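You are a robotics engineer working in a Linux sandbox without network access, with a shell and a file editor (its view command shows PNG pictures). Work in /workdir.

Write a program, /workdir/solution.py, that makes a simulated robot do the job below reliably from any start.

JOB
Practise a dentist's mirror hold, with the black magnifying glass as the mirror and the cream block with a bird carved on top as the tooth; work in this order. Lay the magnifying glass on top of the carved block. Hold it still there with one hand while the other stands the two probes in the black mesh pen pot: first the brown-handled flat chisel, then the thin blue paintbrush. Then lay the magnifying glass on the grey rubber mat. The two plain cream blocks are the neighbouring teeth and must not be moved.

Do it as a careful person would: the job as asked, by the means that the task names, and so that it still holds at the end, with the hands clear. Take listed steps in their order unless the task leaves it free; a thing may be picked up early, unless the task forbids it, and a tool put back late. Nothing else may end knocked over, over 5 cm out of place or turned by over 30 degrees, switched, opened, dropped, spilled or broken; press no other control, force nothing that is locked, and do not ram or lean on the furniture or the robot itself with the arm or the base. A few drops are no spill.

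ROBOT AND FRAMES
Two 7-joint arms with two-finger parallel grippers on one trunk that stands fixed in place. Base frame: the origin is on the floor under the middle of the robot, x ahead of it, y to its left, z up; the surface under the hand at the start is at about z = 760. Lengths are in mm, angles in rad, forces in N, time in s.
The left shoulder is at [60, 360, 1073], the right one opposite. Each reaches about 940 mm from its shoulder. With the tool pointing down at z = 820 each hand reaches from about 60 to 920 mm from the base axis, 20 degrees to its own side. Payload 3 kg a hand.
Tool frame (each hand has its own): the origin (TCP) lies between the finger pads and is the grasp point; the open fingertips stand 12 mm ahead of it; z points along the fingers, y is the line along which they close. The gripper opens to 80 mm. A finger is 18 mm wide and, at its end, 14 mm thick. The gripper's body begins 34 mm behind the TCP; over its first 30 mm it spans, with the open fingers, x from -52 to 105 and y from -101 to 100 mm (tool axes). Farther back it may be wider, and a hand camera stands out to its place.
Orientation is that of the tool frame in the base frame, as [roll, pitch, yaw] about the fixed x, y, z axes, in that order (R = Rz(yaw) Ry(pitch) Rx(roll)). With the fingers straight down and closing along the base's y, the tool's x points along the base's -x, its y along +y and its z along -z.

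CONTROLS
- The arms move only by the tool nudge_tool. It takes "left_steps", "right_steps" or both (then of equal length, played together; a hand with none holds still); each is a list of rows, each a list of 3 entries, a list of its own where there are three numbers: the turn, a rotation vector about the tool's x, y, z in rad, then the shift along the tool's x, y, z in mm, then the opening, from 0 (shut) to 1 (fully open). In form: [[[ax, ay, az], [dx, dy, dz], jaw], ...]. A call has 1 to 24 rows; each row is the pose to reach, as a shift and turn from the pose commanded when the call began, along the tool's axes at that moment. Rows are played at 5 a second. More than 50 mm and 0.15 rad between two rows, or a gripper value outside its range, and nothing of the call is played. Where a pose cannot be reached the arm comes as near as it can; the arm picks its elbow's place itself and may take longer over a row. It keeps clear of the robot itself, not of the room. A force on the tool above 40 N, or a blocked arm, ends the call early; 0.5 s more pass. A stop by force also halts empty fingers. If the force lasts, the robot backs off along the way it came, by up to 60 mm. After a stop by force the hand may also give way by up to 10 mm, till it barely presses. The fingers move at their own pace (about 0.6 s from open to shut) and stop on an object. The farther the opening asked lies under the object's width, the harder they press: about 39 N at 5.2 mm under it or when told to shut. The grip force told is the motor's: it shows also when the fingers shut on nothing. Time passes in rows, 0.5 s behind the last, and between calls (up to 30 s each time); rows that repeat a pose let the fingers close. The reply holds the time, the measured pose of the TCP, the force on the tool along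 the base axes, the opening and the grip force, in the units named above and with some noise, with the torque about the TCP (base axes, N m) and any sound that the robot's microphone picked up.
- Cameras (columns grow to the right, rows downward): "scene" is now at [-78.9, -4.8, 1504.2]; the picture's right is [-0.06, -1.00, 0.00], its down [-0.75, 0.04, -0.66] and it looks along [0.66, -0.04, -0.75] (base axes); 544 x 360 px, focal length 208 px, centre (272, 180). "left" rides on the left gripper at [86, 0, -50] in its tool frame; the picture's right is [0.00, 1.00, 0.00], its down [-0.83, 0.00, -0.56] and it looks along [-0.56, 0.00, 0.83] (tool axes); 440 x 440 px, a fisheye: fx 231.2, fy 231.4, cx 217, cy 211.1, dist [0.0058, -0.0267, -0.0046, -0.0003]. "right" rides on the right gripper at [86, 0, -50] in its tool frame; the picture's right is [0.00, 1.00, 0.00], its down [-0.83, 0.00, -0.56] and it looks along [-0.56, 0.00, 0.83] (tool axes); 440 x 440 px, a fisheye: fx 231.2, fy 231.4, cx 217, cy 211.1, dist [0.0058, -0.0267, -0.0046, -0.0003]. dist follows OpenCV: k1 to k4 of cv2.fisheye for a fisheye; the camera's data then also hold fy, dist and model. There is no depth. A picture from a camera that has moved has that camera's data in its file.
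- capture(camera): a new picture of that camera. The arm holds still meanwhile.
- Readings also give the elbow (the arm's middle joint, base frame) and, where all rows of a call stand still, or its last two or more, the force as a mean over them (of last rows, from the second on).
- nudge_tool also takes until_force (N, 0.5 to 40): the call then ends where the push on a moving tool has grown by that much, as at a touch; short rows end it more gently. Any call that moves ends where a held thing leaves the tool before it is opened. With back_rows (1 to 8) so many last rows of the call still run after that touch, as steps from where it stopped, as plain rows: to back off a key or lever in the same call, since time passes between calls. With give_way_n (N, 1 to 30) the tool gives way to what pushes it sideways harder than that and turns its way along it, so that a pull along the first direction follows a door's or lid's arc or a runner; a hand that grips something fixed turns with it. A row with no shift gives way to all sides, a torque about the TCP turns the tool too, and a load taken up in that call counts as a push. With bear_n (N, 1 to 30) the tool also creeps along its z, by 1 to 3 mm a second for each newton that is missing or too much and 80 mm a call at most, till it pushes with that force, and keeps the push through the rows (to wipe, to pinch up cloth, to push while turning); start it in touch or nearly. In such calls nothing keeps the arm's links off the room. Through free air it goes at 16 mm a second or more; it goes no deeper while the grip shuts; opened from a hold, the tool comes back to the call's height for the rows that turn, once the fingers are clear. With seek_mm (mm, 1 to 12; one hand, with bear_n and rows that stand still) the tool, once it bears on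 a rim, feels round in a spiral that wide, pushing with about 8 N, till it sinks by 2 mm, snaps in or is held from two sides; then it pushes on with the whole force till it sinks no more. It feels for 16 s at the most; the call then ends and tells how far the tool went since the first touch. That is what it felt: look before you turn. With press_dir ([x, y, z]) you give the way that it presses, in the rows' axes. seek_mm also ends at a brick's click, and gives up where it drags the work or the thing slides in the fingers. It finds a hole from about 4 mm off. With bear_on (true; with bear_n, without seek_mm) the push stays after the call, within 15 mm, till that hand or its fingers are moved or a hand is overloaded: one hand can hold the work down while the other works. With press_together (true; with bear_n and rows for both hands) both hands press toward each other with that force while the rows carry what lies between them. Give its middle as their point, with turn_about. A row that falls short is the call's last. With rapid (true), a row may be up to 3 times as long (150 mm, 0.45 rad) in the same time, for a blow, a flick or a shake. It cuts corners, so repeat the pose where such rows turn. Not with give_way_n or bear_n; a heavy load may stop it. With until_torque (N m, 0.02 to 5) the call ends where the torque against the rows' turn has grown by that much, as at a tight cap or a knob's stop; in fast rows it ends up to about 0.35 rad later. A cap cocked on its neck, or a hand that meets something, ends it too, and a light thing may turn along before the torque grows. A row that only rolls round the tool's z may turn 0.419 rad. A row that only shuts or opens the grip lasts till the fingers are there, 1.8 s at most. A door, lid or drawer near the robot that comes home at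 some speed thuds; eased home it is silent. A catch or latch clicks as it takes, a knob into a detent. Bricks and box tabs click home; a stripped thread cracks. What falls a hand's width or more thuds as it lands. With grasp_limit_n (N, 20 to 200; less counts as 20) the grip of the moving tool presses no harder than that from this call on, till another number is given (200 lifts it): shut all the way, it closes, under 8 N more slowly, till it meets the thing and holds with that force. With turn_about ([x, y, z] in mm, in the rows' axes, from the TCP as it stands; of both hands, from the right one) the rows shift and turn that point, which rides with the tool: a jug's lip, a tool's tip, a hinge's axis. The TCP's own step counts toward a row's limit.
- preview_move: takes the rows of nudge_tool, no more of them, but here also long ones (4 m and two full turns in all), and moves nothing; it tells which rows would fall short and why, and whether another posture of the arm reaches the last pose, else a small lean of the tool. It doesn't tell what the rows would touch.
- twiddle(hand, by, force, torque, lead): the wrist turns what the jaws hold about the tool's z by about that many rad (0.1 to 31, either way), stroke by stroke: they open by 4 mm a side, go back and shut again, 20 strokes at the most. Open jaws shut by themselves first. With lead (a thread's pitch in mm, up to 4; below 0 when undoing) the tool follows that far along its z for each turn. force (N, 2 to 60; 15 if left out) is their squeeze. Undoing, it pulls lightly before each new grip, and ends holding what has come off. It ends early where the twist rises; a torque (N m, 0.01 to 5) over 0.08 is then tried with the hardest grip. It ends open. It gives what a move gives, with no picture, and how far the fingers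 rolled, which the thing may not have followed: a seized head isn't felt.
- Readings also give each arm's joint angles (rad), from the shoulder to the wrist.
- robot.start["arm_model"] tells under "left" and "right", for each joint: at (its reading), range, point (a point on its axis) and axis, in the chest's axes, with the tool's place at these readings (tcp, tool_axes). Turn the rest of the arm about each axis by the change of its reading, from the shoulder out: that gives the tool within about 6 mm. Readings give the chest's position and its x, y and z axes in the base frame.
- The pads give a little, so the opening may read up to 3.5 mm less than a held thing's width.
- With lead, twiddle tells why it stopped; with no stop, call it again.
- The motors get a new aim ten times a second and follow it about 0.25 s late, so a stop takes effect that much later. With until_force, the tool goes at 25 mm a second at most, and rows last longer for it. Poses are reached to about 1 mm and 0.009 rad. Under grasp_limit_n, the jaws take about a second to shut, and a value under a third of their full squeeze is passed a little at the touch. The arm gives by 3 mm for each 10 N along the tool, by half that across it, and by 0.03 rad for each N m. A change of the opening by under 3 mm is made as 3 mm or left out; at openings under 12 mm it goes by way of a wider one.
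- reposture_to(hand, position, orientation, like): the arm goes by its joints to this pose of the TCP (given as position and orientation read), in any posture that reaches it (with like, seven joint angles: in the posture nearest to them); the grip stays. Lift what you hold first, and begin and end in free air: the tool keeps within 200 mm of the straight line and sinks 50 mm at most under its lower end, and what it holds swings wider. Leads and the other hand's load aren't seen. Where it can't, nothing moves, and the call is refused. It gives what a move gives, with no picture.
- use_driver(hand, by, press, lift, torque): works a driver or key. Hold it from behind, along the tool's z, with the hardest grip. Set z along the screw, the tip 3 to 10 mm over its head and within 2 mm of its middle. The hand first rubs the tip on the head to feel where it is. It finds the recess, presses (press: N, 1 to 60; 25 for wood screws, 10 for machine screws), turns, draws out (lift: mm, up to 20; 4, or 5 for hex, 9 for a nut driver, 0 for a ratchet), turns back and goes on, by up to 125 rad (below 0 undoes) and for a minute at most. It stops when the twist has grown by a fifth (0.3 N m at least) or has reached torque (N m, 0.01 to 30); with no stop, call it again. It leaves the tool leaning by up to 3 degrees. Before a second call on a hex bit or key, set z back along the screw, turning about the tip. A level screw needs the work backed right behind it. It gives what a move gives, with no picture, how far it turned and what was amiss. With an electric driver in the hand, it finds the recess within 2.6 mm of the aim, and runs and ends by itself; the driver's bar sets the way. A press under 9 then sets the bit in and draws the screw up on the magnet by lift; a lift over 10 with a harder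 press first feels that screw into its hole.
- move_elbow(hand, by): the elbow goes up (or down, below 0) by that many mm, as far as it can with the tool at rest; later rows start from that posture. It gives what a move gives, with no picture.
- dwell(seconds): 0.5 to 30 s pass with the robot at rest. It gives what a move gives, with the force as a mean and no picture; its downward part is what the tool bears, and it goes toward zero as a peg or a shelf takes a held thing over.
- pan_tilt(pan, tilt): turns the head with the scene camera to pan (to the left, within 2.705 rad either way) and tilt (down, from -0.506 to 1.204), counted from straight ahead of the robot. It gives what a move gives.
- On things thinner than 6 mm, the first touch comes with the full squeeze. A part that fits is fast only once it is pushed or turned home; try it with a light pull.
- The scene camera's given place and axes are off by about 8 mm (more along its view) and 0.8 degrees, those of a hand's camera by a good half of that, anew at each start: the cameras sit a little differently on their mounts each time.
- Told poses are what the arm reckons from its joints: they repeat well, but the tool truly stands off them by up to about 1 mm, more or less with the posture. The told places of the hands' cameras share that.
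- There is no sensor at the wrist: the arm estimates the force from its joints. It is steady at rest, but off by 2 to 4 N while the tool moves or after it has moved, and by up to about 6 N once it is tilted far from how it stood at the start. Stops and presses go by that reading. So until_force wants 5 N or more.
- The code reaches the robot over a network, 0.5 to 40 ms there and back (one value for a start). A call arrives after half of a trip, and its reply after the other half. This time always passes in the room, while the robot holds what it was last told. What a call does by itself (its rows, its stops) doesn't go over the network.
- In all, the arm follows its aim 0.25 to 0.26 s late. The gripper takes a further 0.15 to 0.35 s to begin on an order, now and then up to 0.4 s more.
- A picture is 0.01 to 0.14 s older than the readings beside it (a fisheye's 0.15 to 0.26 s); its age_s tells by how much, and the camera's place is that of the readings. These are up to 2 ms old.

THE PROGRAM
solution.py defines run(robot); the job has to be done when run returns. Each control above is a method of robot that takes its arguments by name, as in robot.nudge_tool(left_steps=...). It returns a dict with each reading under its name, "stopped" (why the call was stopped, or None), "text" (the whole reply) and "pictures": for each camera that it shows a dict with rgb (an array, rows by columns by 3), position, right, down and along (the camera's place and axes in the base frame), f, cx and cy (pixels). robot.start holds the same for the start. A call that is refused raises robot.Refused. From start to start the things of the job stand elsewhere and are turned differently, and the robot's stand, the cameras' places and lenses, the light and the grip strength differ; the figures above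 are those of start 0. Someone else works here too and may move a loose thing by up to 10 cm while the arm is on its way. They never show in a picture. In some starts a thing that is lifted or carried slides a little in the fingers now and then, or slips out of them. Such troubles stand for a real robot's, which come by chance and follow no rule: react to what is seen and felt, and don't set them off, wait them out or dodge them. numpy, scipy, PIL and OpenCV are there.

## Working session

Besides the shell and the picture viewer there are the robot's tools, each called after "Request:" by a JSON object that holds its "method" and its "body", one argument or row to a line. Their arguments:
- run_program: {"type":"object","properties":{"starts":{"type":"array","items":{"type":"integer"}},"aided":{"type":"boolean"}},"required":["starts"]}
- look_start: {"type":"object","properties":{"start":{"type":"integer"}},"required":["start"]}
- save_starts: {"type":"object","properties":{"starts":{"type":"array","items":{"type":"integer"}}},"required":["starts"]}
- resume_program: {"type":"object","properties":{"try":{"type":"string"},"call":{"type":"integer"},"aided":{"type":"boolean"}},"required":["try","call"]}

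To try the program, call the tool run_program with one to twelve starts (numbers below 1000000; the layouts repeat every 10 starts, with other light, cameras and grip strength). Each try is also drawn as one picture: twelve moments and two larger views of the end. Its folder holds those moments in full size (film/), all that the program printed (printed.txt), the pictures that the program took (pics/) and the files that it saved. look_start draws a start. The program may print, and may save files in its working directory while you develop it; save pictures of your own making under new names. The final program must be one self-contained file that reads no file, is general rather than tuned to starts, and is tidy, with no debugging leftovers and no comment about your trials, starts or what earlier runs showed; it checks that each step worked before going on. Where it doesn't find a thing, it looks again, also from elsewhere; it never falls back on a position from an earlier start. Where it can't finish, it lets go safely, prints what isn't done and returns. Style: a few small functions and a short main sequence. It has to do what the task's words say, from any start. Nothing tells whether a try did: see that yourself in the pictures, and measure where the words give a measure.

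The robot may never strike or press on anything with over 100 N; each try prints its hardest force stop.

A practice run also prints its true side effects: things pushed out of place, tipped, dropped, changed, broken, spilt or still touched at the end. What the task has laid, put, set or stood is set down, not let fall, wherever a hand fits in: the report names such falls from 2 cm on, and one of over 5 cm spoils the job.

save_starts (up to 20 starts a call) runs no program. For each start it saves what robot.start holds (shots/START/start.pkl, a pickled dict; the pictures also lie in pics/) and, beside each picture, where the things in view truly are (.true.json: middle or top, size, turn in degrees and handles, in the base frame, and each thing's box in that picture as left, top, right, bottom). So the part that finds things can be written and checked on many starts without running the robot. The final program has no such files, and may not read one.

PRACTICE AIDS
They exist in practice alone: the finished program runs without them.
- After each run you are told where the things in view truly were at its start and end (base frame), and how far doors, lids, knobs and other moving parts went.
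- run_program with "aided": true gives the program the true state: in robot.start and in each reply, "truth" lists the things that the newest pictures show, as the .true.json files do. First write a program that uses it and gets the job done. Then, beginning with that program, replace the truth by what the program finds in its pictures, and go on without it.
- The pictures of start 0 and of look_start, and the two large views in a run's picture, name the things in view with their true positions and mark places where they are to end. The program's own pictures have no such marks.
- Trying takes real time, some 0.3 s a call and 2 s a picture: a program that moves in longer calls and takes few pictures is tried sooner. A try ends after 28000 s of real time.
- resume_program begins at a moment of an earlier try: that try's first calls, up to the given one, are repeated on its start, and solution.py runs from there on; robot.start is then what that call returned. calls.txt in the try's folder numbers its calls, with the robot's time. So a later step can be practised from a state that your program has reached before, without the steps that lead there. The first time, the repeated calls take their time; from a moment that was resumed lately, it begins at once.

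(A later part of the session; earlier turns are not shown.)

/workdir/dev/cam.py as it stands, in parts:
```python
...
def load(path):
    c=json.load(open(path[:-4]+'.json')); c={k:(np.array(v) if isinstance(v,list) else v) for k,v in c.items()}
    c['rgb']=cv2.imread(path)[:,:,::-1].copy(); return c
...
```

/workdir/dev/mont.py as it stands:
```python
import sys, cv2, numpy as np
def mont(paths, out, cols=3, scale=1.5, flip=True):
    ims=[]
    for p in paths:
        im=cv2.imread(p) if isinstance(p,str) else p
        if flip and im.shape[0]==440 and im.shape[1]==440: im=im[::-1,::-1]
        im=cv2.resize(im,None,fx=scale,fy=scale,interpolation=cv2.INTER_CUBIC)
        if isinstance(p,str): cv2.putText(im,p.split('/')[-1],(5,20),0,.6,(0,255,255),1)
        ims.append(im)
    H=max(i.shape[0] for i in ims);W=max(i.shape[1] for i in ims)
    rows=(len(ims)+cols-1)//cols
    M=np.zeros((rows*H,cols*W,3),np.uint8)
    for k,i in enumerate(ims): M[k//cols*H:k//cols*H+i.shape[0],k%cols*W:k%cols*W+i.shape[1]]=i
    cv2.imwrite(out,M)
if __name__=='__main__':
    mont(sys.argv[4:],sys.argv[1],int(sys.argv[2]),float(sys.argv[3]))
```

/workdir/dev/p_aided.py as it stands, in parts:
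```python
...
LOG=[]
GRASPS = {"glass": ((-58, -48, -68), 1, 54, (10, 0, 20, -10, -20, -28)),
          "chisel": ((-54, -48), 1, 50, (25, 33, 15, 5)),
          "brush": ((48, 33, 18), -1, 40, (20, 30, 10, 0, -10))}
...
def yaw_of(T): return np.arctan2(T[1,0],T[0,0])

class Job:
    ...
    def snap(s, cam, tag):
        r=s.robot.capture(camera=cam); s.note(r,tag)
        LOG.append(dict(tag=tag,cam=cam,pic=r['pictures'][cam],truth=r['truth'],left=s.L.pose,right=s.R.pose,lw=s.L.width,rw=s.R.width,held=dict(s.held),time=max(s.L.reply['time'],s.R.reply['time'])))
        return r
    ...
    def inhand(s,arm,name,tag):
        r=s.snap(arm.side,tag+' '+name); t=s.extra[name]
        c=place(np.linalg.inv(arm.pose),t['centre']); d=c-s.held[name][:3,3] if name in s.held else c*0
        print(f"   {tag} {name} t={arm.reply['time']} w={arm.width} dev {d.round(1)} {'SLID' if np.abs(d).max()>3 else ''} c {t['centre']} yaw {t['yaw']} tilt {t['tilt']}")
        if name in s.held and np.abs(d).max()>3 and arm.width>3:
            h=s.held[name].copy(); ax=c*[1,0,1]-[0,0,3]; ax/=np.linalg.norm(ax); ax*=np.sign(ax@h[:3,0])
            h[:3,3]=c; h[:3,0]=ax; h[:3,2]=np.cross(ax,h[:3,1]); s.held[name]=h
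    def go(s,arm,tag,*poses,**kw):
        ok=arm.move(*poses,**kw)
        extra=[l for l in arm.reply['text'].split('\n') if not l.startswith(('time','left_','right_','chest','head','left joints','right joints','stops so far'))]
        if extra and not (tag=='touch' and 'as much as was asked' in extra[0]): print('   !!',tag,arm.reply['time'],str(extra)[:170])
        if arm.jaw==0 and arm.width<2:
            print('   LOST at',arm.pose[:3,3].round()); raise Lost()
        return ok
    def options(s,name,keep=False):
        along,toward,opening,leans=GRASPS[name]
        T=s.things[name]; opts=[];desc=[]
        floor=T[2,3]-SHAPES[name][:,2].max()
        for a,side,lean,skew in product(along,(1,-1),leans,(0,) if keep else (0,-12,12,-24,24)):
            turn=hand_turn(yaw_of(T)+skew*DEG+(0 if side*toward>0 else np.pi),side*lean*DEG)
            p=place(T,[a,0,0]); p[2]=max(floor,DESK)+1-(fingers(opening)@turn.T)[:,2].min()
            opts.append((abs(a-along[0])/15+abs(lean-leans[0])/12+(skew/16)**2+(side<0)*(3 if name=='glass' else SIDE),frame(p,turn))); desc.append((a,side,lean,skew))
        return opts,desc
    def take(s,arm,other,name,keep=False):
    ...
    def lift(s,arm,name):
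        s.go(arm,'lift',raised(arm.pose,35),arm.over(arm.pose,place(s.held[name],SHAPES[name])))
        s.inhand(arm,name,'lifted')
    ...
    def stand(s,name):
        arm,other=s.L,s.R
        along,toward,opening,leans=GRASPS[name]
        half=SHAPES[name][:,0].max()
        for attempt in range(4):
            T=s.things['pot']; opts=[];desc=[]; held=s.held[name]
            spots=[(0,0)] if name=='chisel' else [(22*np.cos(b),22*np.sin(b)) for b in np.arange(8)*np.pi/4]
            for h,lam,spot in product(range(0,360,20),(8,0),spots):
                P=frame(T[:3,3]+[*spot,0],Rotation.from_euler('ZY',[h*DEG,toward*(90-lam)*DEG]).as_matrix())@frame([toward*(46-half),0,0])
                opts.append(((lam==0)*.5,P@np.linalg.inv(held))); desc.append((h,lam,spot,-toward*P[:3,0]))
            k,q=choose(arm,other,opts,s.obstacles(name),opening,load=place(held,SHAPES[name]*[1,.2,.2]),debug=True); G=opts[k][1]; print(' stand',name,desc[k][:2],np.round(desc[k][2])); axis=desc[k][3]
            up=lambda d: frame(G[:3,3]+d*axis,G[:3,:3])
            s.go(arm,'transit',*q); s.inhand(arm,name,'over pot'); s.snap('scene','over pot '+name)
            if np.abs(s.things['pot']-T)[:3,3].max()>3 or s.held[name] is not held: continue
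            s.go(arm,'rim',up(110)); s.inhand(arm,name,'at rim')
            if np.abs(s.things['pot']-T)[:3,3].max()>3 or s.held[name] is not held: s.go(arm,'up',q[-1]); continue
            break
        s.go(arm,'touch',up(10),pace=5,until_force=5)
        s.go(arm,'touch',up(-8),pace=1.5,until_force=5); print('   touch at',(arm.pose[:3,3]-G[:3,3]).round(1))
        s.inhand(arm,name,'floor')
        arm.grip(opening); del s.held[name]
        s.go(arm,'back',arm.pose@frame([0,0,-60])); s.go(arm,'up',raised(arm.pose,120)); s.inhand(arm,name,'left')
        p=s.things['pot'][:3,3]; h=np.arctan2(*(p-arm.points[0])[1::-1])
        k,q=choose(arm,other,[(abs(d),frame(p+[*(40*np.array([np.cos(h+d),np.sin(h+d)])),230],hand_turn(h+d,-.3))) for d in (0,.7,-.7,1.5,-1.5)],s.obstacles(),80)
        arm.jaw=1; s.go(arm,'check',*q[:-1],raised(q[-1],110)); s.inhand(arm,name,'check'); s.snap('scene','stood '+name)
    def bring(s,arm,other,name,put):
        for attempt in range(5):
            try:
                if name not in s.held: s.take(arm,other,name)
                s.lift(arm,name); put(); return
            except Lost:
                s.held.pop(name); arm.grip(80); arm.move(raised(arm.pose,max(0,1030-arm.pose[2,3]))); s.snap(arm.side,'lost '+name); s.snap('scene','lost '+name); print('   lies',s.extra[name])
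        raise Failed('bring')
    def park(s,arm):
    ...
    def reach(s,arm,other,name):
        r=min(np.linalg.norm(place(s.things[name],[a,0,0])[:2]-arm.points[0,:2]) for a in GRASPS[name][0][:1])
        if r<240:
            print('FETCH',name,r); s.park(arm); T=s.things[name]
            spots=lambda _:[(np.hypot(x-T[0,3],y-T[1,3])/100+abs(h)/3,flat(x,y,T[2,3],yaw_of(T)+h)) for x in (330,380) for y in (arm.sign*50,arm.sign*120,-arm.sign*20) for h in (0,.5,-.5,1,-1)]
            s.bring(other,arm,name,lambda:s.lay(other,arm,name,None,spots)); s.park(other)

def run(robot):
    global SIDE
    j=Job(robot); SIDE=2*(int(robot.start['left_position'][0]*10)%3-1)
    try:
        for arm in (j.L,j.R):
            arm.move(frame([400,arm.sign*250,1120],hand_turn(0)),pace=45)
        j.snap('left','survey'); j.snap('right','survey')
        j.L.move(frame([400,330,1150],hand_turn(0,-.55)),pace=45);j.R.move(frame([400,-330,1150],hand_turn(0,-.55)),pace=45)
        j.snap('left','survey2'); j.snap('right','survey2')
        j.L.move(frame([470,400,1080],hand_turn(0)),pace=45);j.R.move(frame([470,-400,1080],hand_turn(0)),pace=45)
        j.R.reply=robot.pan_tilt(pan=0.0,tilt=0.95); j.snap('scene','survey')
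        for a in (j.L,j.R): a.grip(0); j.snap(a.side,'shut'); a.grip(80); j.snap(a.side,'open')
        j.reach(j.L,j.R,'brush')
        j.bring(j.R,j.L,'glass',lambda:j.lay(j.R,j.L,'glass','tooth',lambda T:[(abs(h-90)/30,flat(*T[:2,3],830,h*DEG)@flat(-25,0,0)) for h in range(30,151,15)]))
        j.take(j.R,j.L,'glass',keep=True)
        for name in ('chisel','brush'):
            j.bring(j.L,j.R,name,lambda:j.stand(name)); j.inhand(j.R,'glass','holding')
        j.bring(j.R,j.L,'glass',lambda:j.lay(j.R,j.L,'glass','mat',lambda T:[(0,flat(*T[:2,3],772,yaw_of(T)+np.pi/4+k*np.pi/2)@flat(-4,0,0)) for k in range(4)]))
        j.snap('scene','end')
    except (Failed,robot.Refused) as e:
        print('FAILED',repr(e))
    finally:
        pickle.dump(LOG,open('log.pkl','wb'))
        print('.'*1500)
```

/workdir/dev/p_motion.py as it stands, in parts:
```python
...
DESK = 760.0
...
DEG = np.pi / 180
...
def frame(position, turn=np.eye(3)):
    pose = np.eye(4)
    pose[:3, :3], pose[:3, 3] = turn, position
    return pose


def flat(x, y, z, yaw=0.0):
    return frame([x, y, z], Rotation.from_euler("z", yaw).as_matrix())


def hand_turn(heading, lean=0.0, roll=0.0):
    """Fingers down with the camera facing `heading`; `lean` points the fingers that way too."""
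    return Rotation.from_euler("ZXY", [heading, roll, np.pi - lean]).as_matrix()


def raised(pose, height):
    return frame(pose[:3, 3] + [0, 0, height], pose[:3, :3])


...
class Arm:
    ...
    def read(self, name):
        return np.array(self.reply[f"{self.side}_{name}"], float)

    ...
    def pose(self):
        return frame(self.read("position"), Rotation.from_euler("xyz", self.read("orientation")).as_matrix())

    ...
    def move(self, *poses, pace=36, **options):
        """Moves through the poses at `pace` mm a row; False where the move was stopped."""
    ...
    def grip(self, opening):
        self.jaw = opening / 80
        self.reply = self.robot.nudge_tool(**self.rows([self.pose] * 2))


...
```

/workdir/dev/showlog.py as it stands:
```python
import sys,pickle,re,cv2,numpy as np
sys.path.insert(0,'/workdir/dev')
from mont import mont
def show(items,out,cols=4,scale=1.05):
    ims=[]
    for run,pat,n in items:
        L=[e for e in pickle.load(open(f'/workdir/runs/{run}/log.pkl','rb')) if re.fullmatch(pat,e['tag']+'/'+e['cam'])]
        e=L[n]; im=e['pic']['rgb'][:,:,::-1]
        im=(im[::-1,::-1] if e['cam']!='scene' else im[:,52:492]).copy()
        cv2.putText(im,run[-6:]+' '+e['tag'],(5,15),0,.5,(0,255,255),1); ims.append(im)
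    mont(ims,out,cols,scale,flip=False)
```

View /workdir/v/a.png

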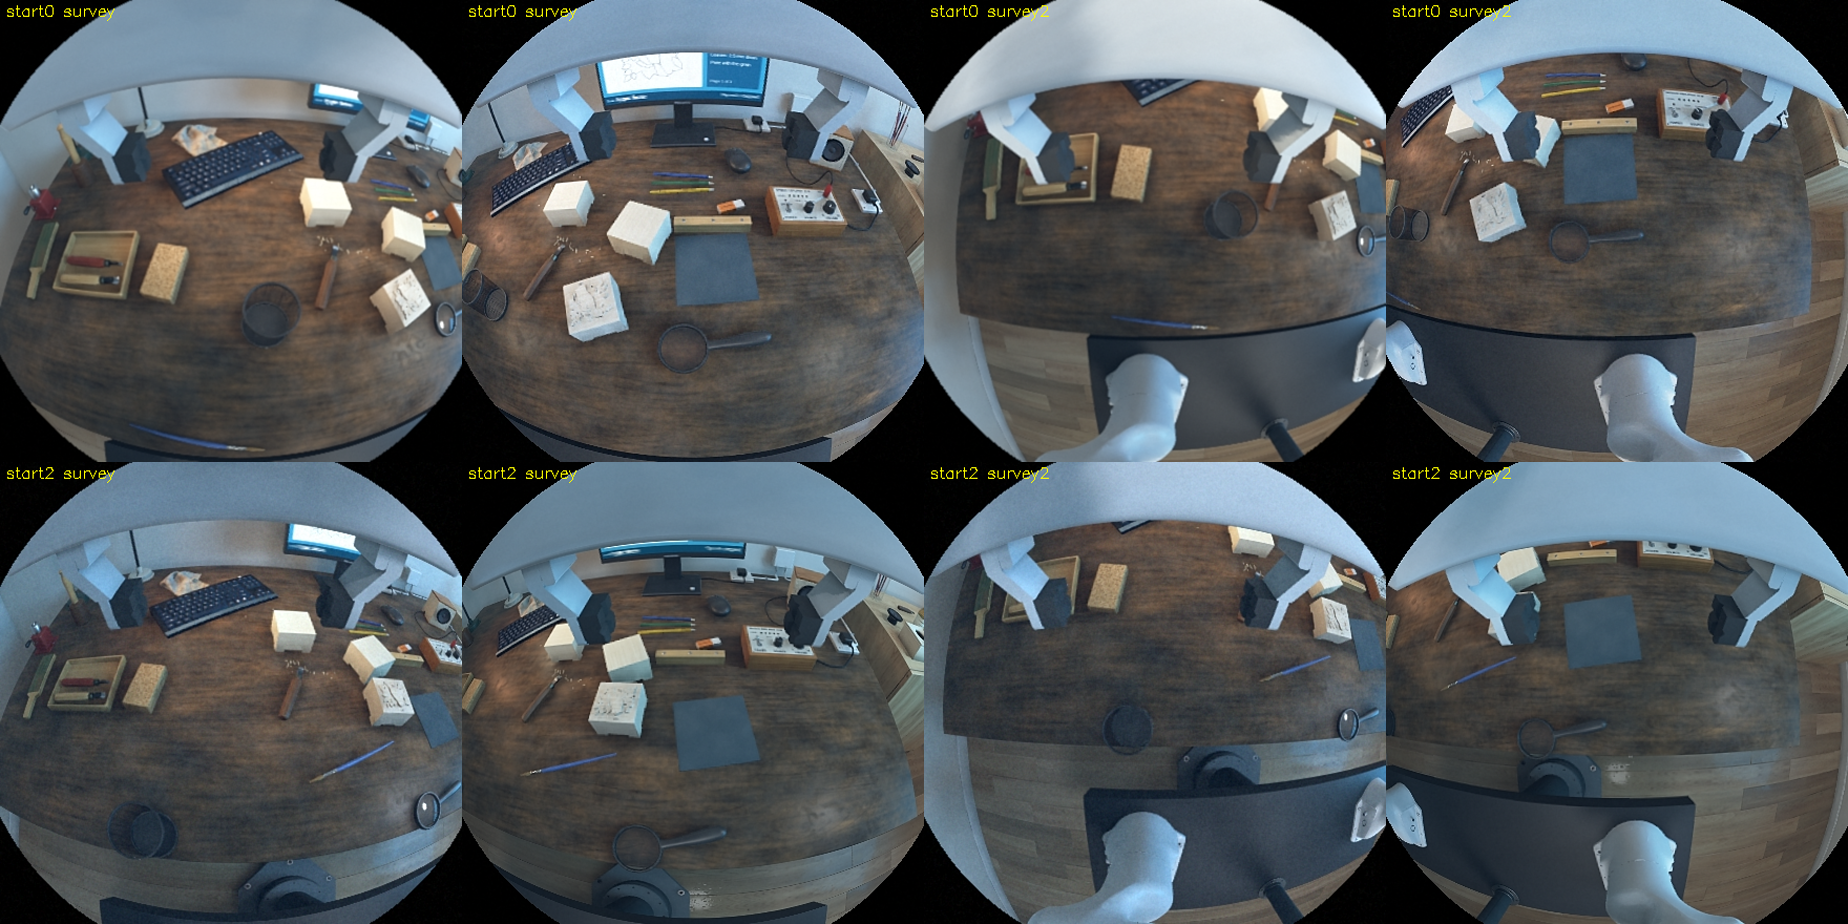

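```bash
cd /workdir && python - <<'E'
import json,glob,numpy as np
for s in range(20):
    T={}
    for f in glob.glob(f'shots/{s}/pics/*.true.json'):
        d=json.load(open(f))
        for t in (d if isinstance(d,list) else d.get('things',[])): T.setdefault(t['name'],t)
    m=T['rubber carving mat'];a=T['amplifier']
    print(s,m['centre'],m['yaw'],'amp',np.array(a['centre'])-m['centre'],a['yaw'],'sand',T['sanding block']['centre'][:2],'tray',T['tool tray']['centre'][:2],'pot',T['pen pot']['centre'][:2], T['pen pot']['foot_top_z'][0])
print(list(T))
E
cat dev/p_motion.py dev/p_aided.py > solution.py; cat >> solution.py <<'E'

def run(robot):
    global SIDE
    SIDE=0
    j=Job(robot)
    try:
        j.R.move(frame([400,-250,1120],hand_turn(0)),pace=45); j.snap('right','survey')
        for a in (-58,-30,-12,0):
            GRASPS['glass']=((a,),1,54,(10,0,20,-10,-20,-28))
            j.take(j.R,j.L,'glass'); G=j.R.pose
            try:
                j.lift(j.R,'glass')
                P=j.R.pose
                j.go(j.R,'shake',P@frame([0,60,0]),P@frame([60,0,0]),P)
                j.R.reply=robot.dwell(seconds=3); print('F',j.R.read('ft_force'),j.R.read('ft_torque'),j.R.read('grasp_force'))
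                j.inhand(j.R,'glass','later')
                j.go(j.R,'low',raised(G,25)); j.go(j.R,'touch',G,pace=2,until_force=6)
            except Lost: pass
            j.R.grip(54); j.held.pop('glass'); j.R.move(raised(j.R.pose,150)); j.snap('right','after')
    finally:
        pickle.dump(LOG,open('log.pkl','wb')); print('.'*1500)
E
```

```text
Traceback (most recent call last):
  File "<stdin>", line 7, in <module>
KeyError: 'amplifier'
```

Request:
{"method": "run_program", "body": {
  "starts": [3],
  "aided": true
}}

```text
start 3: the program ran to its end; ended at 77 s after 76 calls; force stops 0; side effects: none; picture: runs/007_start3/film.png
truly, at the start (base frame, mm): magnifying glass middle [364.0, -72.0, 769.0], turned -22.0 degrees; carved bird block middle [570.0, -87.0, 791.0], turned -180.0 degrees; flat chisel middle [609.0, 21.0, 771.0], turned -25.0 degrees; pen pot middle [441.0, 298.0, 809.0], turned 25.0 degrees; art brush middle [391.0, 100.0, 765.0], turned -31.0 degrees; rubber carving mat middle [630.0, -335.0, 761.0], turned -87.0 degrees; plain basswood block middle [694.0, 155.0, 791.0], turned 1.0 degrees; plain basswood block middle [740.0, -202.0, 791.0], turned 175.0 degrees; sanding block middle [615.0, 335.0, 775.0], turned -10.0 degrees; control key middle [815.0, 312.0, 776.0], slid to -0.0 (shut 0.0, open 3.0); function key middle [827.0, 292.0, 776.0], slid to -0.0 (shut 0.0, open 3.0); alt key middle [840.0, 272.0, 776.0], slid to -0.0 (shut 0.0, open 3.0); shift key middle [836.0, 314.0, 778.0], slid to -0.0 (shut 0.0, open 3.0); letter z key middle [852.0, 288.0, 778.0], slid to -0.0 (shut 0.0, open 3.0); caps lock key middle [849.0, 328.0, 779.0], slid to -0.0 (shut 0.0, open 3.0); letter x key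 middle [863.0, 272.0, 778.0], slid to -0.0 (shut 0.0, open 3.0)
truly, at the end (base frame, mm): magnifying glass middle [364.0, -71.0, 769.0], turned -23.0 degrees; carved bird block middle [570.0, -87.0, 791.0], turned -180.0 degrees; flat chisel middle [609.0, 21.0, 771.0], turned -25.0 degrees; pen pot middle [441.0, 298.0, 809.0], turned 25.0 degrees; art brush middle [391.0, 100.0, 765.0], turned -31.0 degrees; rubber carving mat middle [630.0, -335.0, 761.0], turned -87.0 degrees; plain basswood block middle [694.0, 155.0, 791.0], turned 1.0 degrees; plain basswood block middle [740.0, -202.0, 791.0], turned 175.0 degrees; sanding block middle [615.0, 335.0, 775.0], turned -10.0 degrees; control key middle [815.0, 312.0, 776.0], slid to -0.0 (shut 0.0, open 3.0); function key middle [827.0, 292.0, 776.0], slid to -0.0 (shut 0.0, open 3.0); alt key middle [840.0, 272.0, 776.0], slid to -0.0 (shut 0.0, open 3.0); shift key middle [836.0, 314.0, 778.0], slid to -0.0 (shut 0.0, open 3.0); letter z key middle [852.0, 288.0, 778.0], slid to -0.0 (shut 0.0, open 3.0); caps lock key middle [849.0, 328.0, 779.0], slid to -0.0 (shut 0.0, open 3.0); letter x key middle [863.0, 272.0, 778.0], slid to -0.0 (shut 0.0, open 3.0)
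truly, parts that move: control key slides from 0 (shut) to 3 (open) mm: -0 at the start, -0 to -0 on the way, -0 at the end; function key slides from 0 (shut) to 3 (open) mm: -0 at the start, -0 to -0 on the way, -0 at the end; alt key slides from 0 (shut) to 3 (open) mm: -0 at the start, -0 to -0 on the way, -0 at the end; shift key slides from 0 (shut) to 3 (open) mm: -0 at the start, -0 to -0 on the way, -0 at the end; letter z key slides from 0 (shut) to 3 (open) mm: -0 at the start, -0 to -0 on the way, -0 at the end; caps lock key slides from 0 (shut) to 3 (open) mm: -0 at the start, -0 to -0 on the way, -0 at the end; letter x key slides from 0 (shut) to 3 (open) mm: -0 at the start, -0 to -0 on the way, -0 at the end
243. 1110.] R [338. -61. 925.]
  choose: total 0.35 gap 30 strain 0.00 0.00 room 256 q [ 1.32  0.37 -0.46  2.67 -0.05  0.08  1.33] dq 0.54
 take glass (-12, 1, 10, 0)
   gripped glass t=51.4 w=17.5 dev [0. 0. 0.]  c [365.0, -72.0, 769.0] yaw -22.0 tilt 0
   !! lift 52.5 ['stopped in row 3 (right hand): the held thing left the tool; the commanded pose is now the measured one']
   LOST at [354. -68. 862.]
  choose: total 0.40 gap 30 strain 0.00 0.00 room 258 q [ 1.28  0.38 -0.44  2.66 -0.08  0.09  1.35] dq 0.53
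 take glass (0, 1, 10, 0)
   gripped glass t=62.6 w=17.2 dev [0. 0. 0.]  c [364.0, -71.0, 769.0] yaw -23.0 tilt 0
   lifted glass t=64.2 w=17.2 dev [-0.3  0.8  0.2]  c [364.0, -70.0, 924.0] yaw -23.0 tilt 0
F [-1.1 -2.1 -1.1] [ 0.23 -0.02  0.05] 25.6
   later glass t=69.4 w=17.2 dev [-0.2  0.3 -0.1]  c [364.0, -71.0, 924.0] yaw -23.0 tilt 0
   ** moved glass after [364.0, -71.0, 924.0] -23.0 -> [364.0, -71.0, 769.0] -23.0 0 [760.0, 778.0] L [ 649.  243. 1110.] R [365. -71. 923.]
............................................................................................................................................................................................................................................................................................................................................................................................................................................................................................................................................................................................................................................................................................................................................................................................................................................................................................................................................................................................................................................................................................................................................................................................................................................................................................................................................................................................................................................................................................................................................................
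```

```bash
cd /workdir && grep -v choose runs/007_start3/printed.txt | cut -c1-170 | head -24; python - <<'E'
import json,glob,numpy as np
for s in range(10):
    T={}
    for f in glob.glob(f'shots/{s}/pics/*.true.json'):
        d=json.load(open(f))
        for t in (d if isinstance(d,list) else d.get('things',[])): T.setdefault(t['name'],t)
    m=T['rubber carving mat'];g=lambda n:(np.array(T[n]['centre'])-m['centre'])[:2] if n in T else None
    print(s,m['centre'],m['yaw'],'amp',g('amplifier'),g('amplifier power switch'),'sand',T.get('sanding block',{}).get('centre'),'pot',T['pen pot']['centre'][:2], T['pen pot']['foot_top_z'][0])
E
```

```text
 take glass (-58, 1, 10, 0)
   gripped glass t=9.5 w=24.6 dev [0. 0. 0.]  c [364.0, -72.0, 769.0] yaw -22.0 tilt 0
   lifted glass t=11.0 w=24.6 dev [ 1.4 -0.3  8.9] SLID c [364.0, -71.0, 915.0] yaw -22.0 tilt 8
F [-1.1  0.1 -0.2] [ 0.05  0.06 -0.04] 24.9
   later glass t=16.3 w=24.6 dev [0.3 0.5 1. ]  c [364.0, -71.0, 914.0] yaw -22.0 tilt 9
   ** moved glass after [364.0, -71.0, 914.0] -22.0 -> [365.0, -72.0, 769.0] -22.0 0 [760.0, 778.0] L [ 649.  243. 1110.] R [311. -50. 924.]
 take glass (-30, 1, 10, 0)
   gripped glass t=30.3 w=20.9 dev [0. 0. 0.]  c [365.0, -72.0, 769.0] yaw -22.0 tilt 0
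   lifted glass t=31.8 w=20.9 dev [-0.3  0.   0. ]  c [365.0, -72.0, 924.0] yaw -22.0 tilt 0
F [-2.  -0.5 -2.1] [ 0.12 -0.21  0.04] 25.1
   later glass t=37.0 w=20.9 dev [-0.4  0.3  0.8]  c [365.0, -72.0, 923.0] yaw -22.0 tilt 0
   ** moved glass after [365.0, -72.0, 923.0] -22.0 -> [365.0, -72.0, 769.0] -22.0 0 [760.0, 778.0] L [ 649.  243. 1110.] R [338. -61. 925.]
 take glass (-12, 1, 10, 0)
   gripped glass t=51.4 w=17.5 dev [0. 0. 0.]  c [365.0, -72.0, 769.0] yaw -22.0 tilt 0
   !! lift 52.5 ['stopped in row 3 (right hand): the held thing left the tool; the commanded pose is now the measured one']
   LOST at [354. -68. 862.]
 take glass (0, 1, 10, 0)
   gripped glass t=62.6 w=17.2 dev [0. 0. 0.]  c [364.0, -71.0, 769.0] yaw -23.0 tilt 0
   lifted glass t=64.2 w=17.2 dev [-0.3  0.8  0.2]  c [364.0, -70.0, 924.0] yaw -23.0 tilt 0
F [-1.1 -2.1 -1.1] [ 0.23 -0.02  0.05] 25.6
   later glass t=69.4 w=17.2 dev [-0.2  0.3 -0.1]  c [364.0, -71.0, 924.0] yaw -23.0 tilt 0
   ** moved glass after [364.0, -71.0, 924.0] -23.0 -> [364.0, -71.0, 769.0] -23.0 0 [760.0, 778.0] L [ 649.  243. 1110.] R [365. -71. 923.]
..........................................................................................................................................................................
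0 [530.0, -285.0, 761.0] -87.0 amp None None sand [515.0, 385.0, 775.0] pot [419.0, 201.0] 760.0
1 [565.0, -314.0, 761.0] 81.0 amp [ 135. -186.] [ 114. -125.] sand None pot [393.0, 207.0] 760.0
2 [538.0, -284.0, 761.0] -82.0 amp [ 212. -166.] [ 191. -105.] sand [615.0, 435.0, 775.0] pot [321.0, 378.0] 760.0
3 [630.0, -335.0, 761.0] -87.0 amp None None sand [615.0, 335.0, 775.0] pot [441.0, 298.0] 760.0
4 [617.0, -302.0, 761.0] 103.0 amp [ 133. -198.] [ 112. -137.] sand None pot [333.0, 322.0] 760.0
5 [630.0, -285.0, 761.0] -87.0 amp None None sand [615.0, 385.0, 775.0] pot [428.0, 444.0] 760.0
6 [530.0, -285.0, 761.0] -87.0 amp None None sand None pot [359.0, 316.0] 760.0
7 [585.0, -321.0, 761.0] -178.0 amp [ 115. -179.] None sand None pot [411.0, 263.0] 760.0
8 [623.0, -277.0, 761.0] -90.0 amp [ 127. -173.] [ 106. -112.] sand [615.0, 435.0, 775.0] pot [414.0, 483.0] 760.0
9 [554.0, -300.0, 761.0] 80.0 amp [ 146. -200.] [ 125. -139.] sand [565.0, 385.0, 775.0] pot [329.0, 439.0] 760.0
```

```bash
cd /workdir && python -c "
import sys; sys.path.insert(0,'dev')
from showlog import show
R=['006_start%d'%i for i in range(4)]
show([(r,'hover chisel/left',0) for r in R]+[(r,'hover glass/right',0) for r in R]+[(r,'check chisel/left' if r[-1]!='2' else 'lost chisel/left',0) for r in R],'v/a.png')"
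```

```text
(no output)
```

View /workdir/v/a.png

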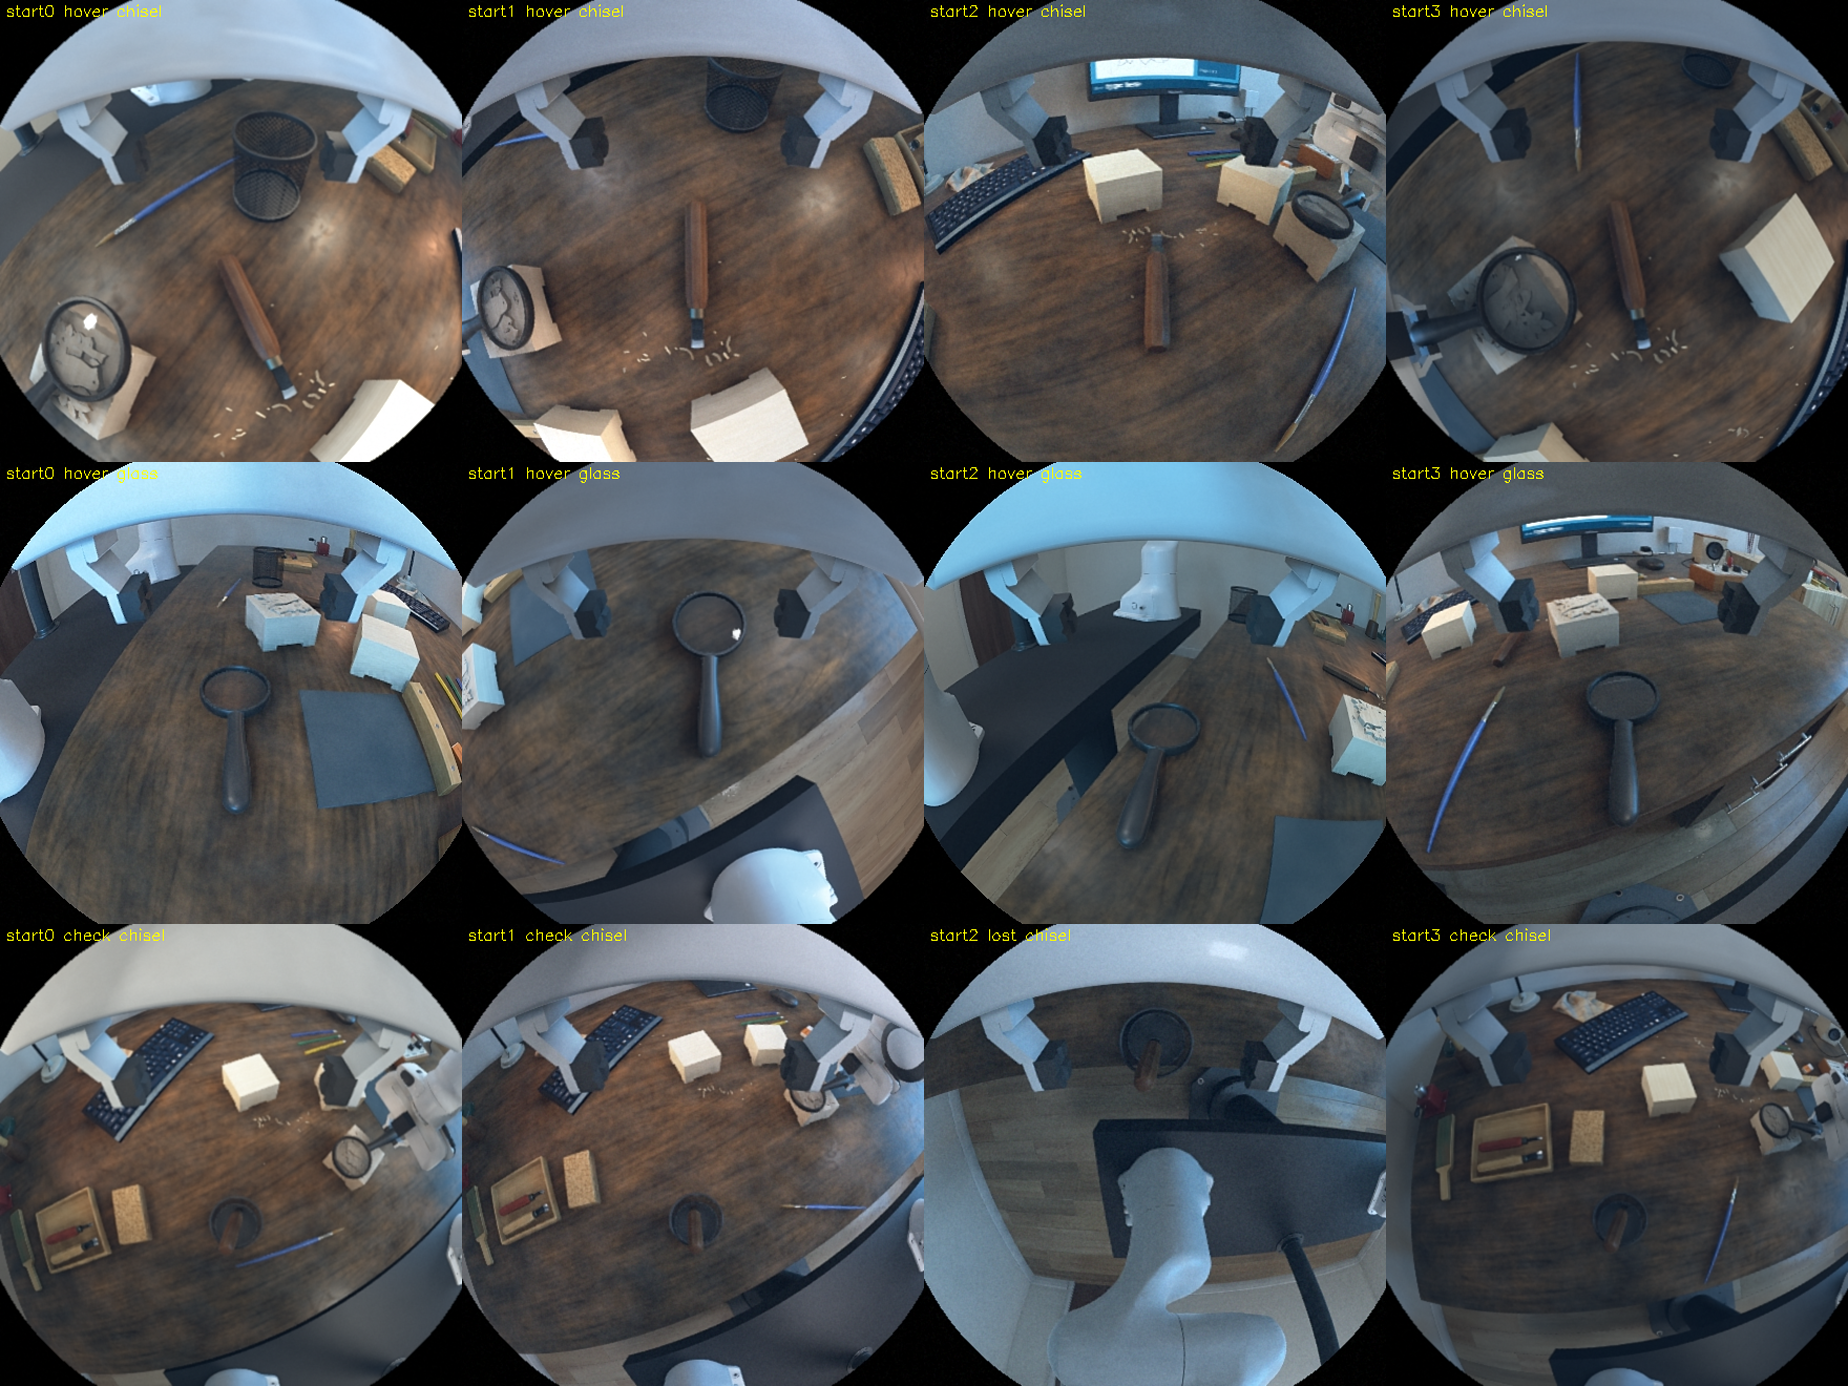

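```bash
cd /workdir && python - <<'E'
s=open('dev/p_aided.py').read()
s=s.replace('"glass": ((-58, -48, -68), 1, 54,','"glass": ((-28, -16, -40), 1, 50,')
s=s.replace("p[2]=max(floor,DESK)+1-","p[2]=max(floor,DESK)+(4 if name=='glass' else 1)-")
s=s.replace("(side<0)*(3 if name=='glass' else SIDE)","((side<0)*2 if name=='glass' else (side>0)*4)")
s=s.replace("for h,lam,spot in product(range(0,360,20),(8,0),spots):","for h,lam,spot in product(range(0,360,20),(12,4),spots):")
s=s.replace("P=frame(T[:3,3]+[*spot,0],Rotation.from_euler('ZY',[h*DEG,toward*(90-lam)*DEG]).as_matrix())@frame([toward*(46-half),0,0])","P=frame(T[:3,3]+[*spot,-46],Rotation.from_euler('ZY',[h*DEG,toward*(90-lam)*DEG]).as_matrix())@frame([toward*(-half),0,0])")
s=s.replace("opts.append(((lam==0)*.5,","opts.append(((lam==4)*1.5,")
s=s.replace("up=lambda d: frame(G[:3,3]+d*axis,G[:3,:3])","up=lambda d: raised(G,d)")
s=s.replace("s.inhand(arm,name,'over pot'); s.snap('scene','over pot '+name)","s.inhand(arm,name,'over pot')")
s=s.replace("            break\n        s.go(arm,'touch',up(10)","            break\n        s.go(arm,'touch',up(60),pace=5,until_force=5); s.inhand(arm,name,'half in')\n        s.go(arm,'touch',up(10)")
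s=s.replace("s.go(arm,'back',arm.pose@frame([0,0,-60])); s.go(arm,'up',raised(arm.pose,120)); s.inhand(arm,name,'left')","s.go(arm,'back',arm.pose@frame([0,0,-70])); arm.grip(80); s.inhand(arm,name,'back'); s.go(arm,'up',raised(arm.pose,120)); s.inhand(arm,name,'left')")
s=s.replace("s.inhand(arm,name,'check'); s.snap('scene','stood '+name)","s.inhand(arm,name,'check')")
s=s.replace("*q[:-1],raised(q[-1],110))","*[raised(p,max(0,1020-p[2,3])) for p in q])")
a=s.index("        for arm in (j.L,j.R):\n            arm.move(frame([400"); b=s.index("        j.reach(j.L,j.R,'brush')")
s=s[:a]+"""        for arm in (j.L,j.R):
            for x,y,z,h,l in ((430,170,1070,-1.1,-.2),(440,400,1080,.8,-.5),(450,330,1100,0,-.25)):
                j.go(arm,'survey',frame([x,arm.sign*y,z],hand_turn(arm.sign*h,l)),pace=45); j.snap(arm.side,'survey')
"""+s[b:]
s=s.replace("lambda T:[(0,flat(*T[:2,3],772,yaw_of(T)+np.pi/4+k*np.pi/2)@flat(-4,0,0)) for k in range(4)]","lambda T:[(-6*np.cos(yaw_of(T)+np.pi/4+k*np.pi/2+.7),flat(*T[:2,3],772,yaw_of(T)+np.pi/4+k*np.pi/2)@flat(-4,0,0)) for k in range(4)]")
s=s.replace("s.snap('scene','lost '+name); ","")
s=s.replace("print('   lies',s.extra[name])","print('   lies',s.extra[name])\n                if name!='glass' and s.extra[name]['tilt']>45: return")
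open('dev/p_aided.py','w').write(s)
E
cat dev/p_motion.py dev/p_aided.py > solution.py
```

```text
(no output)
```

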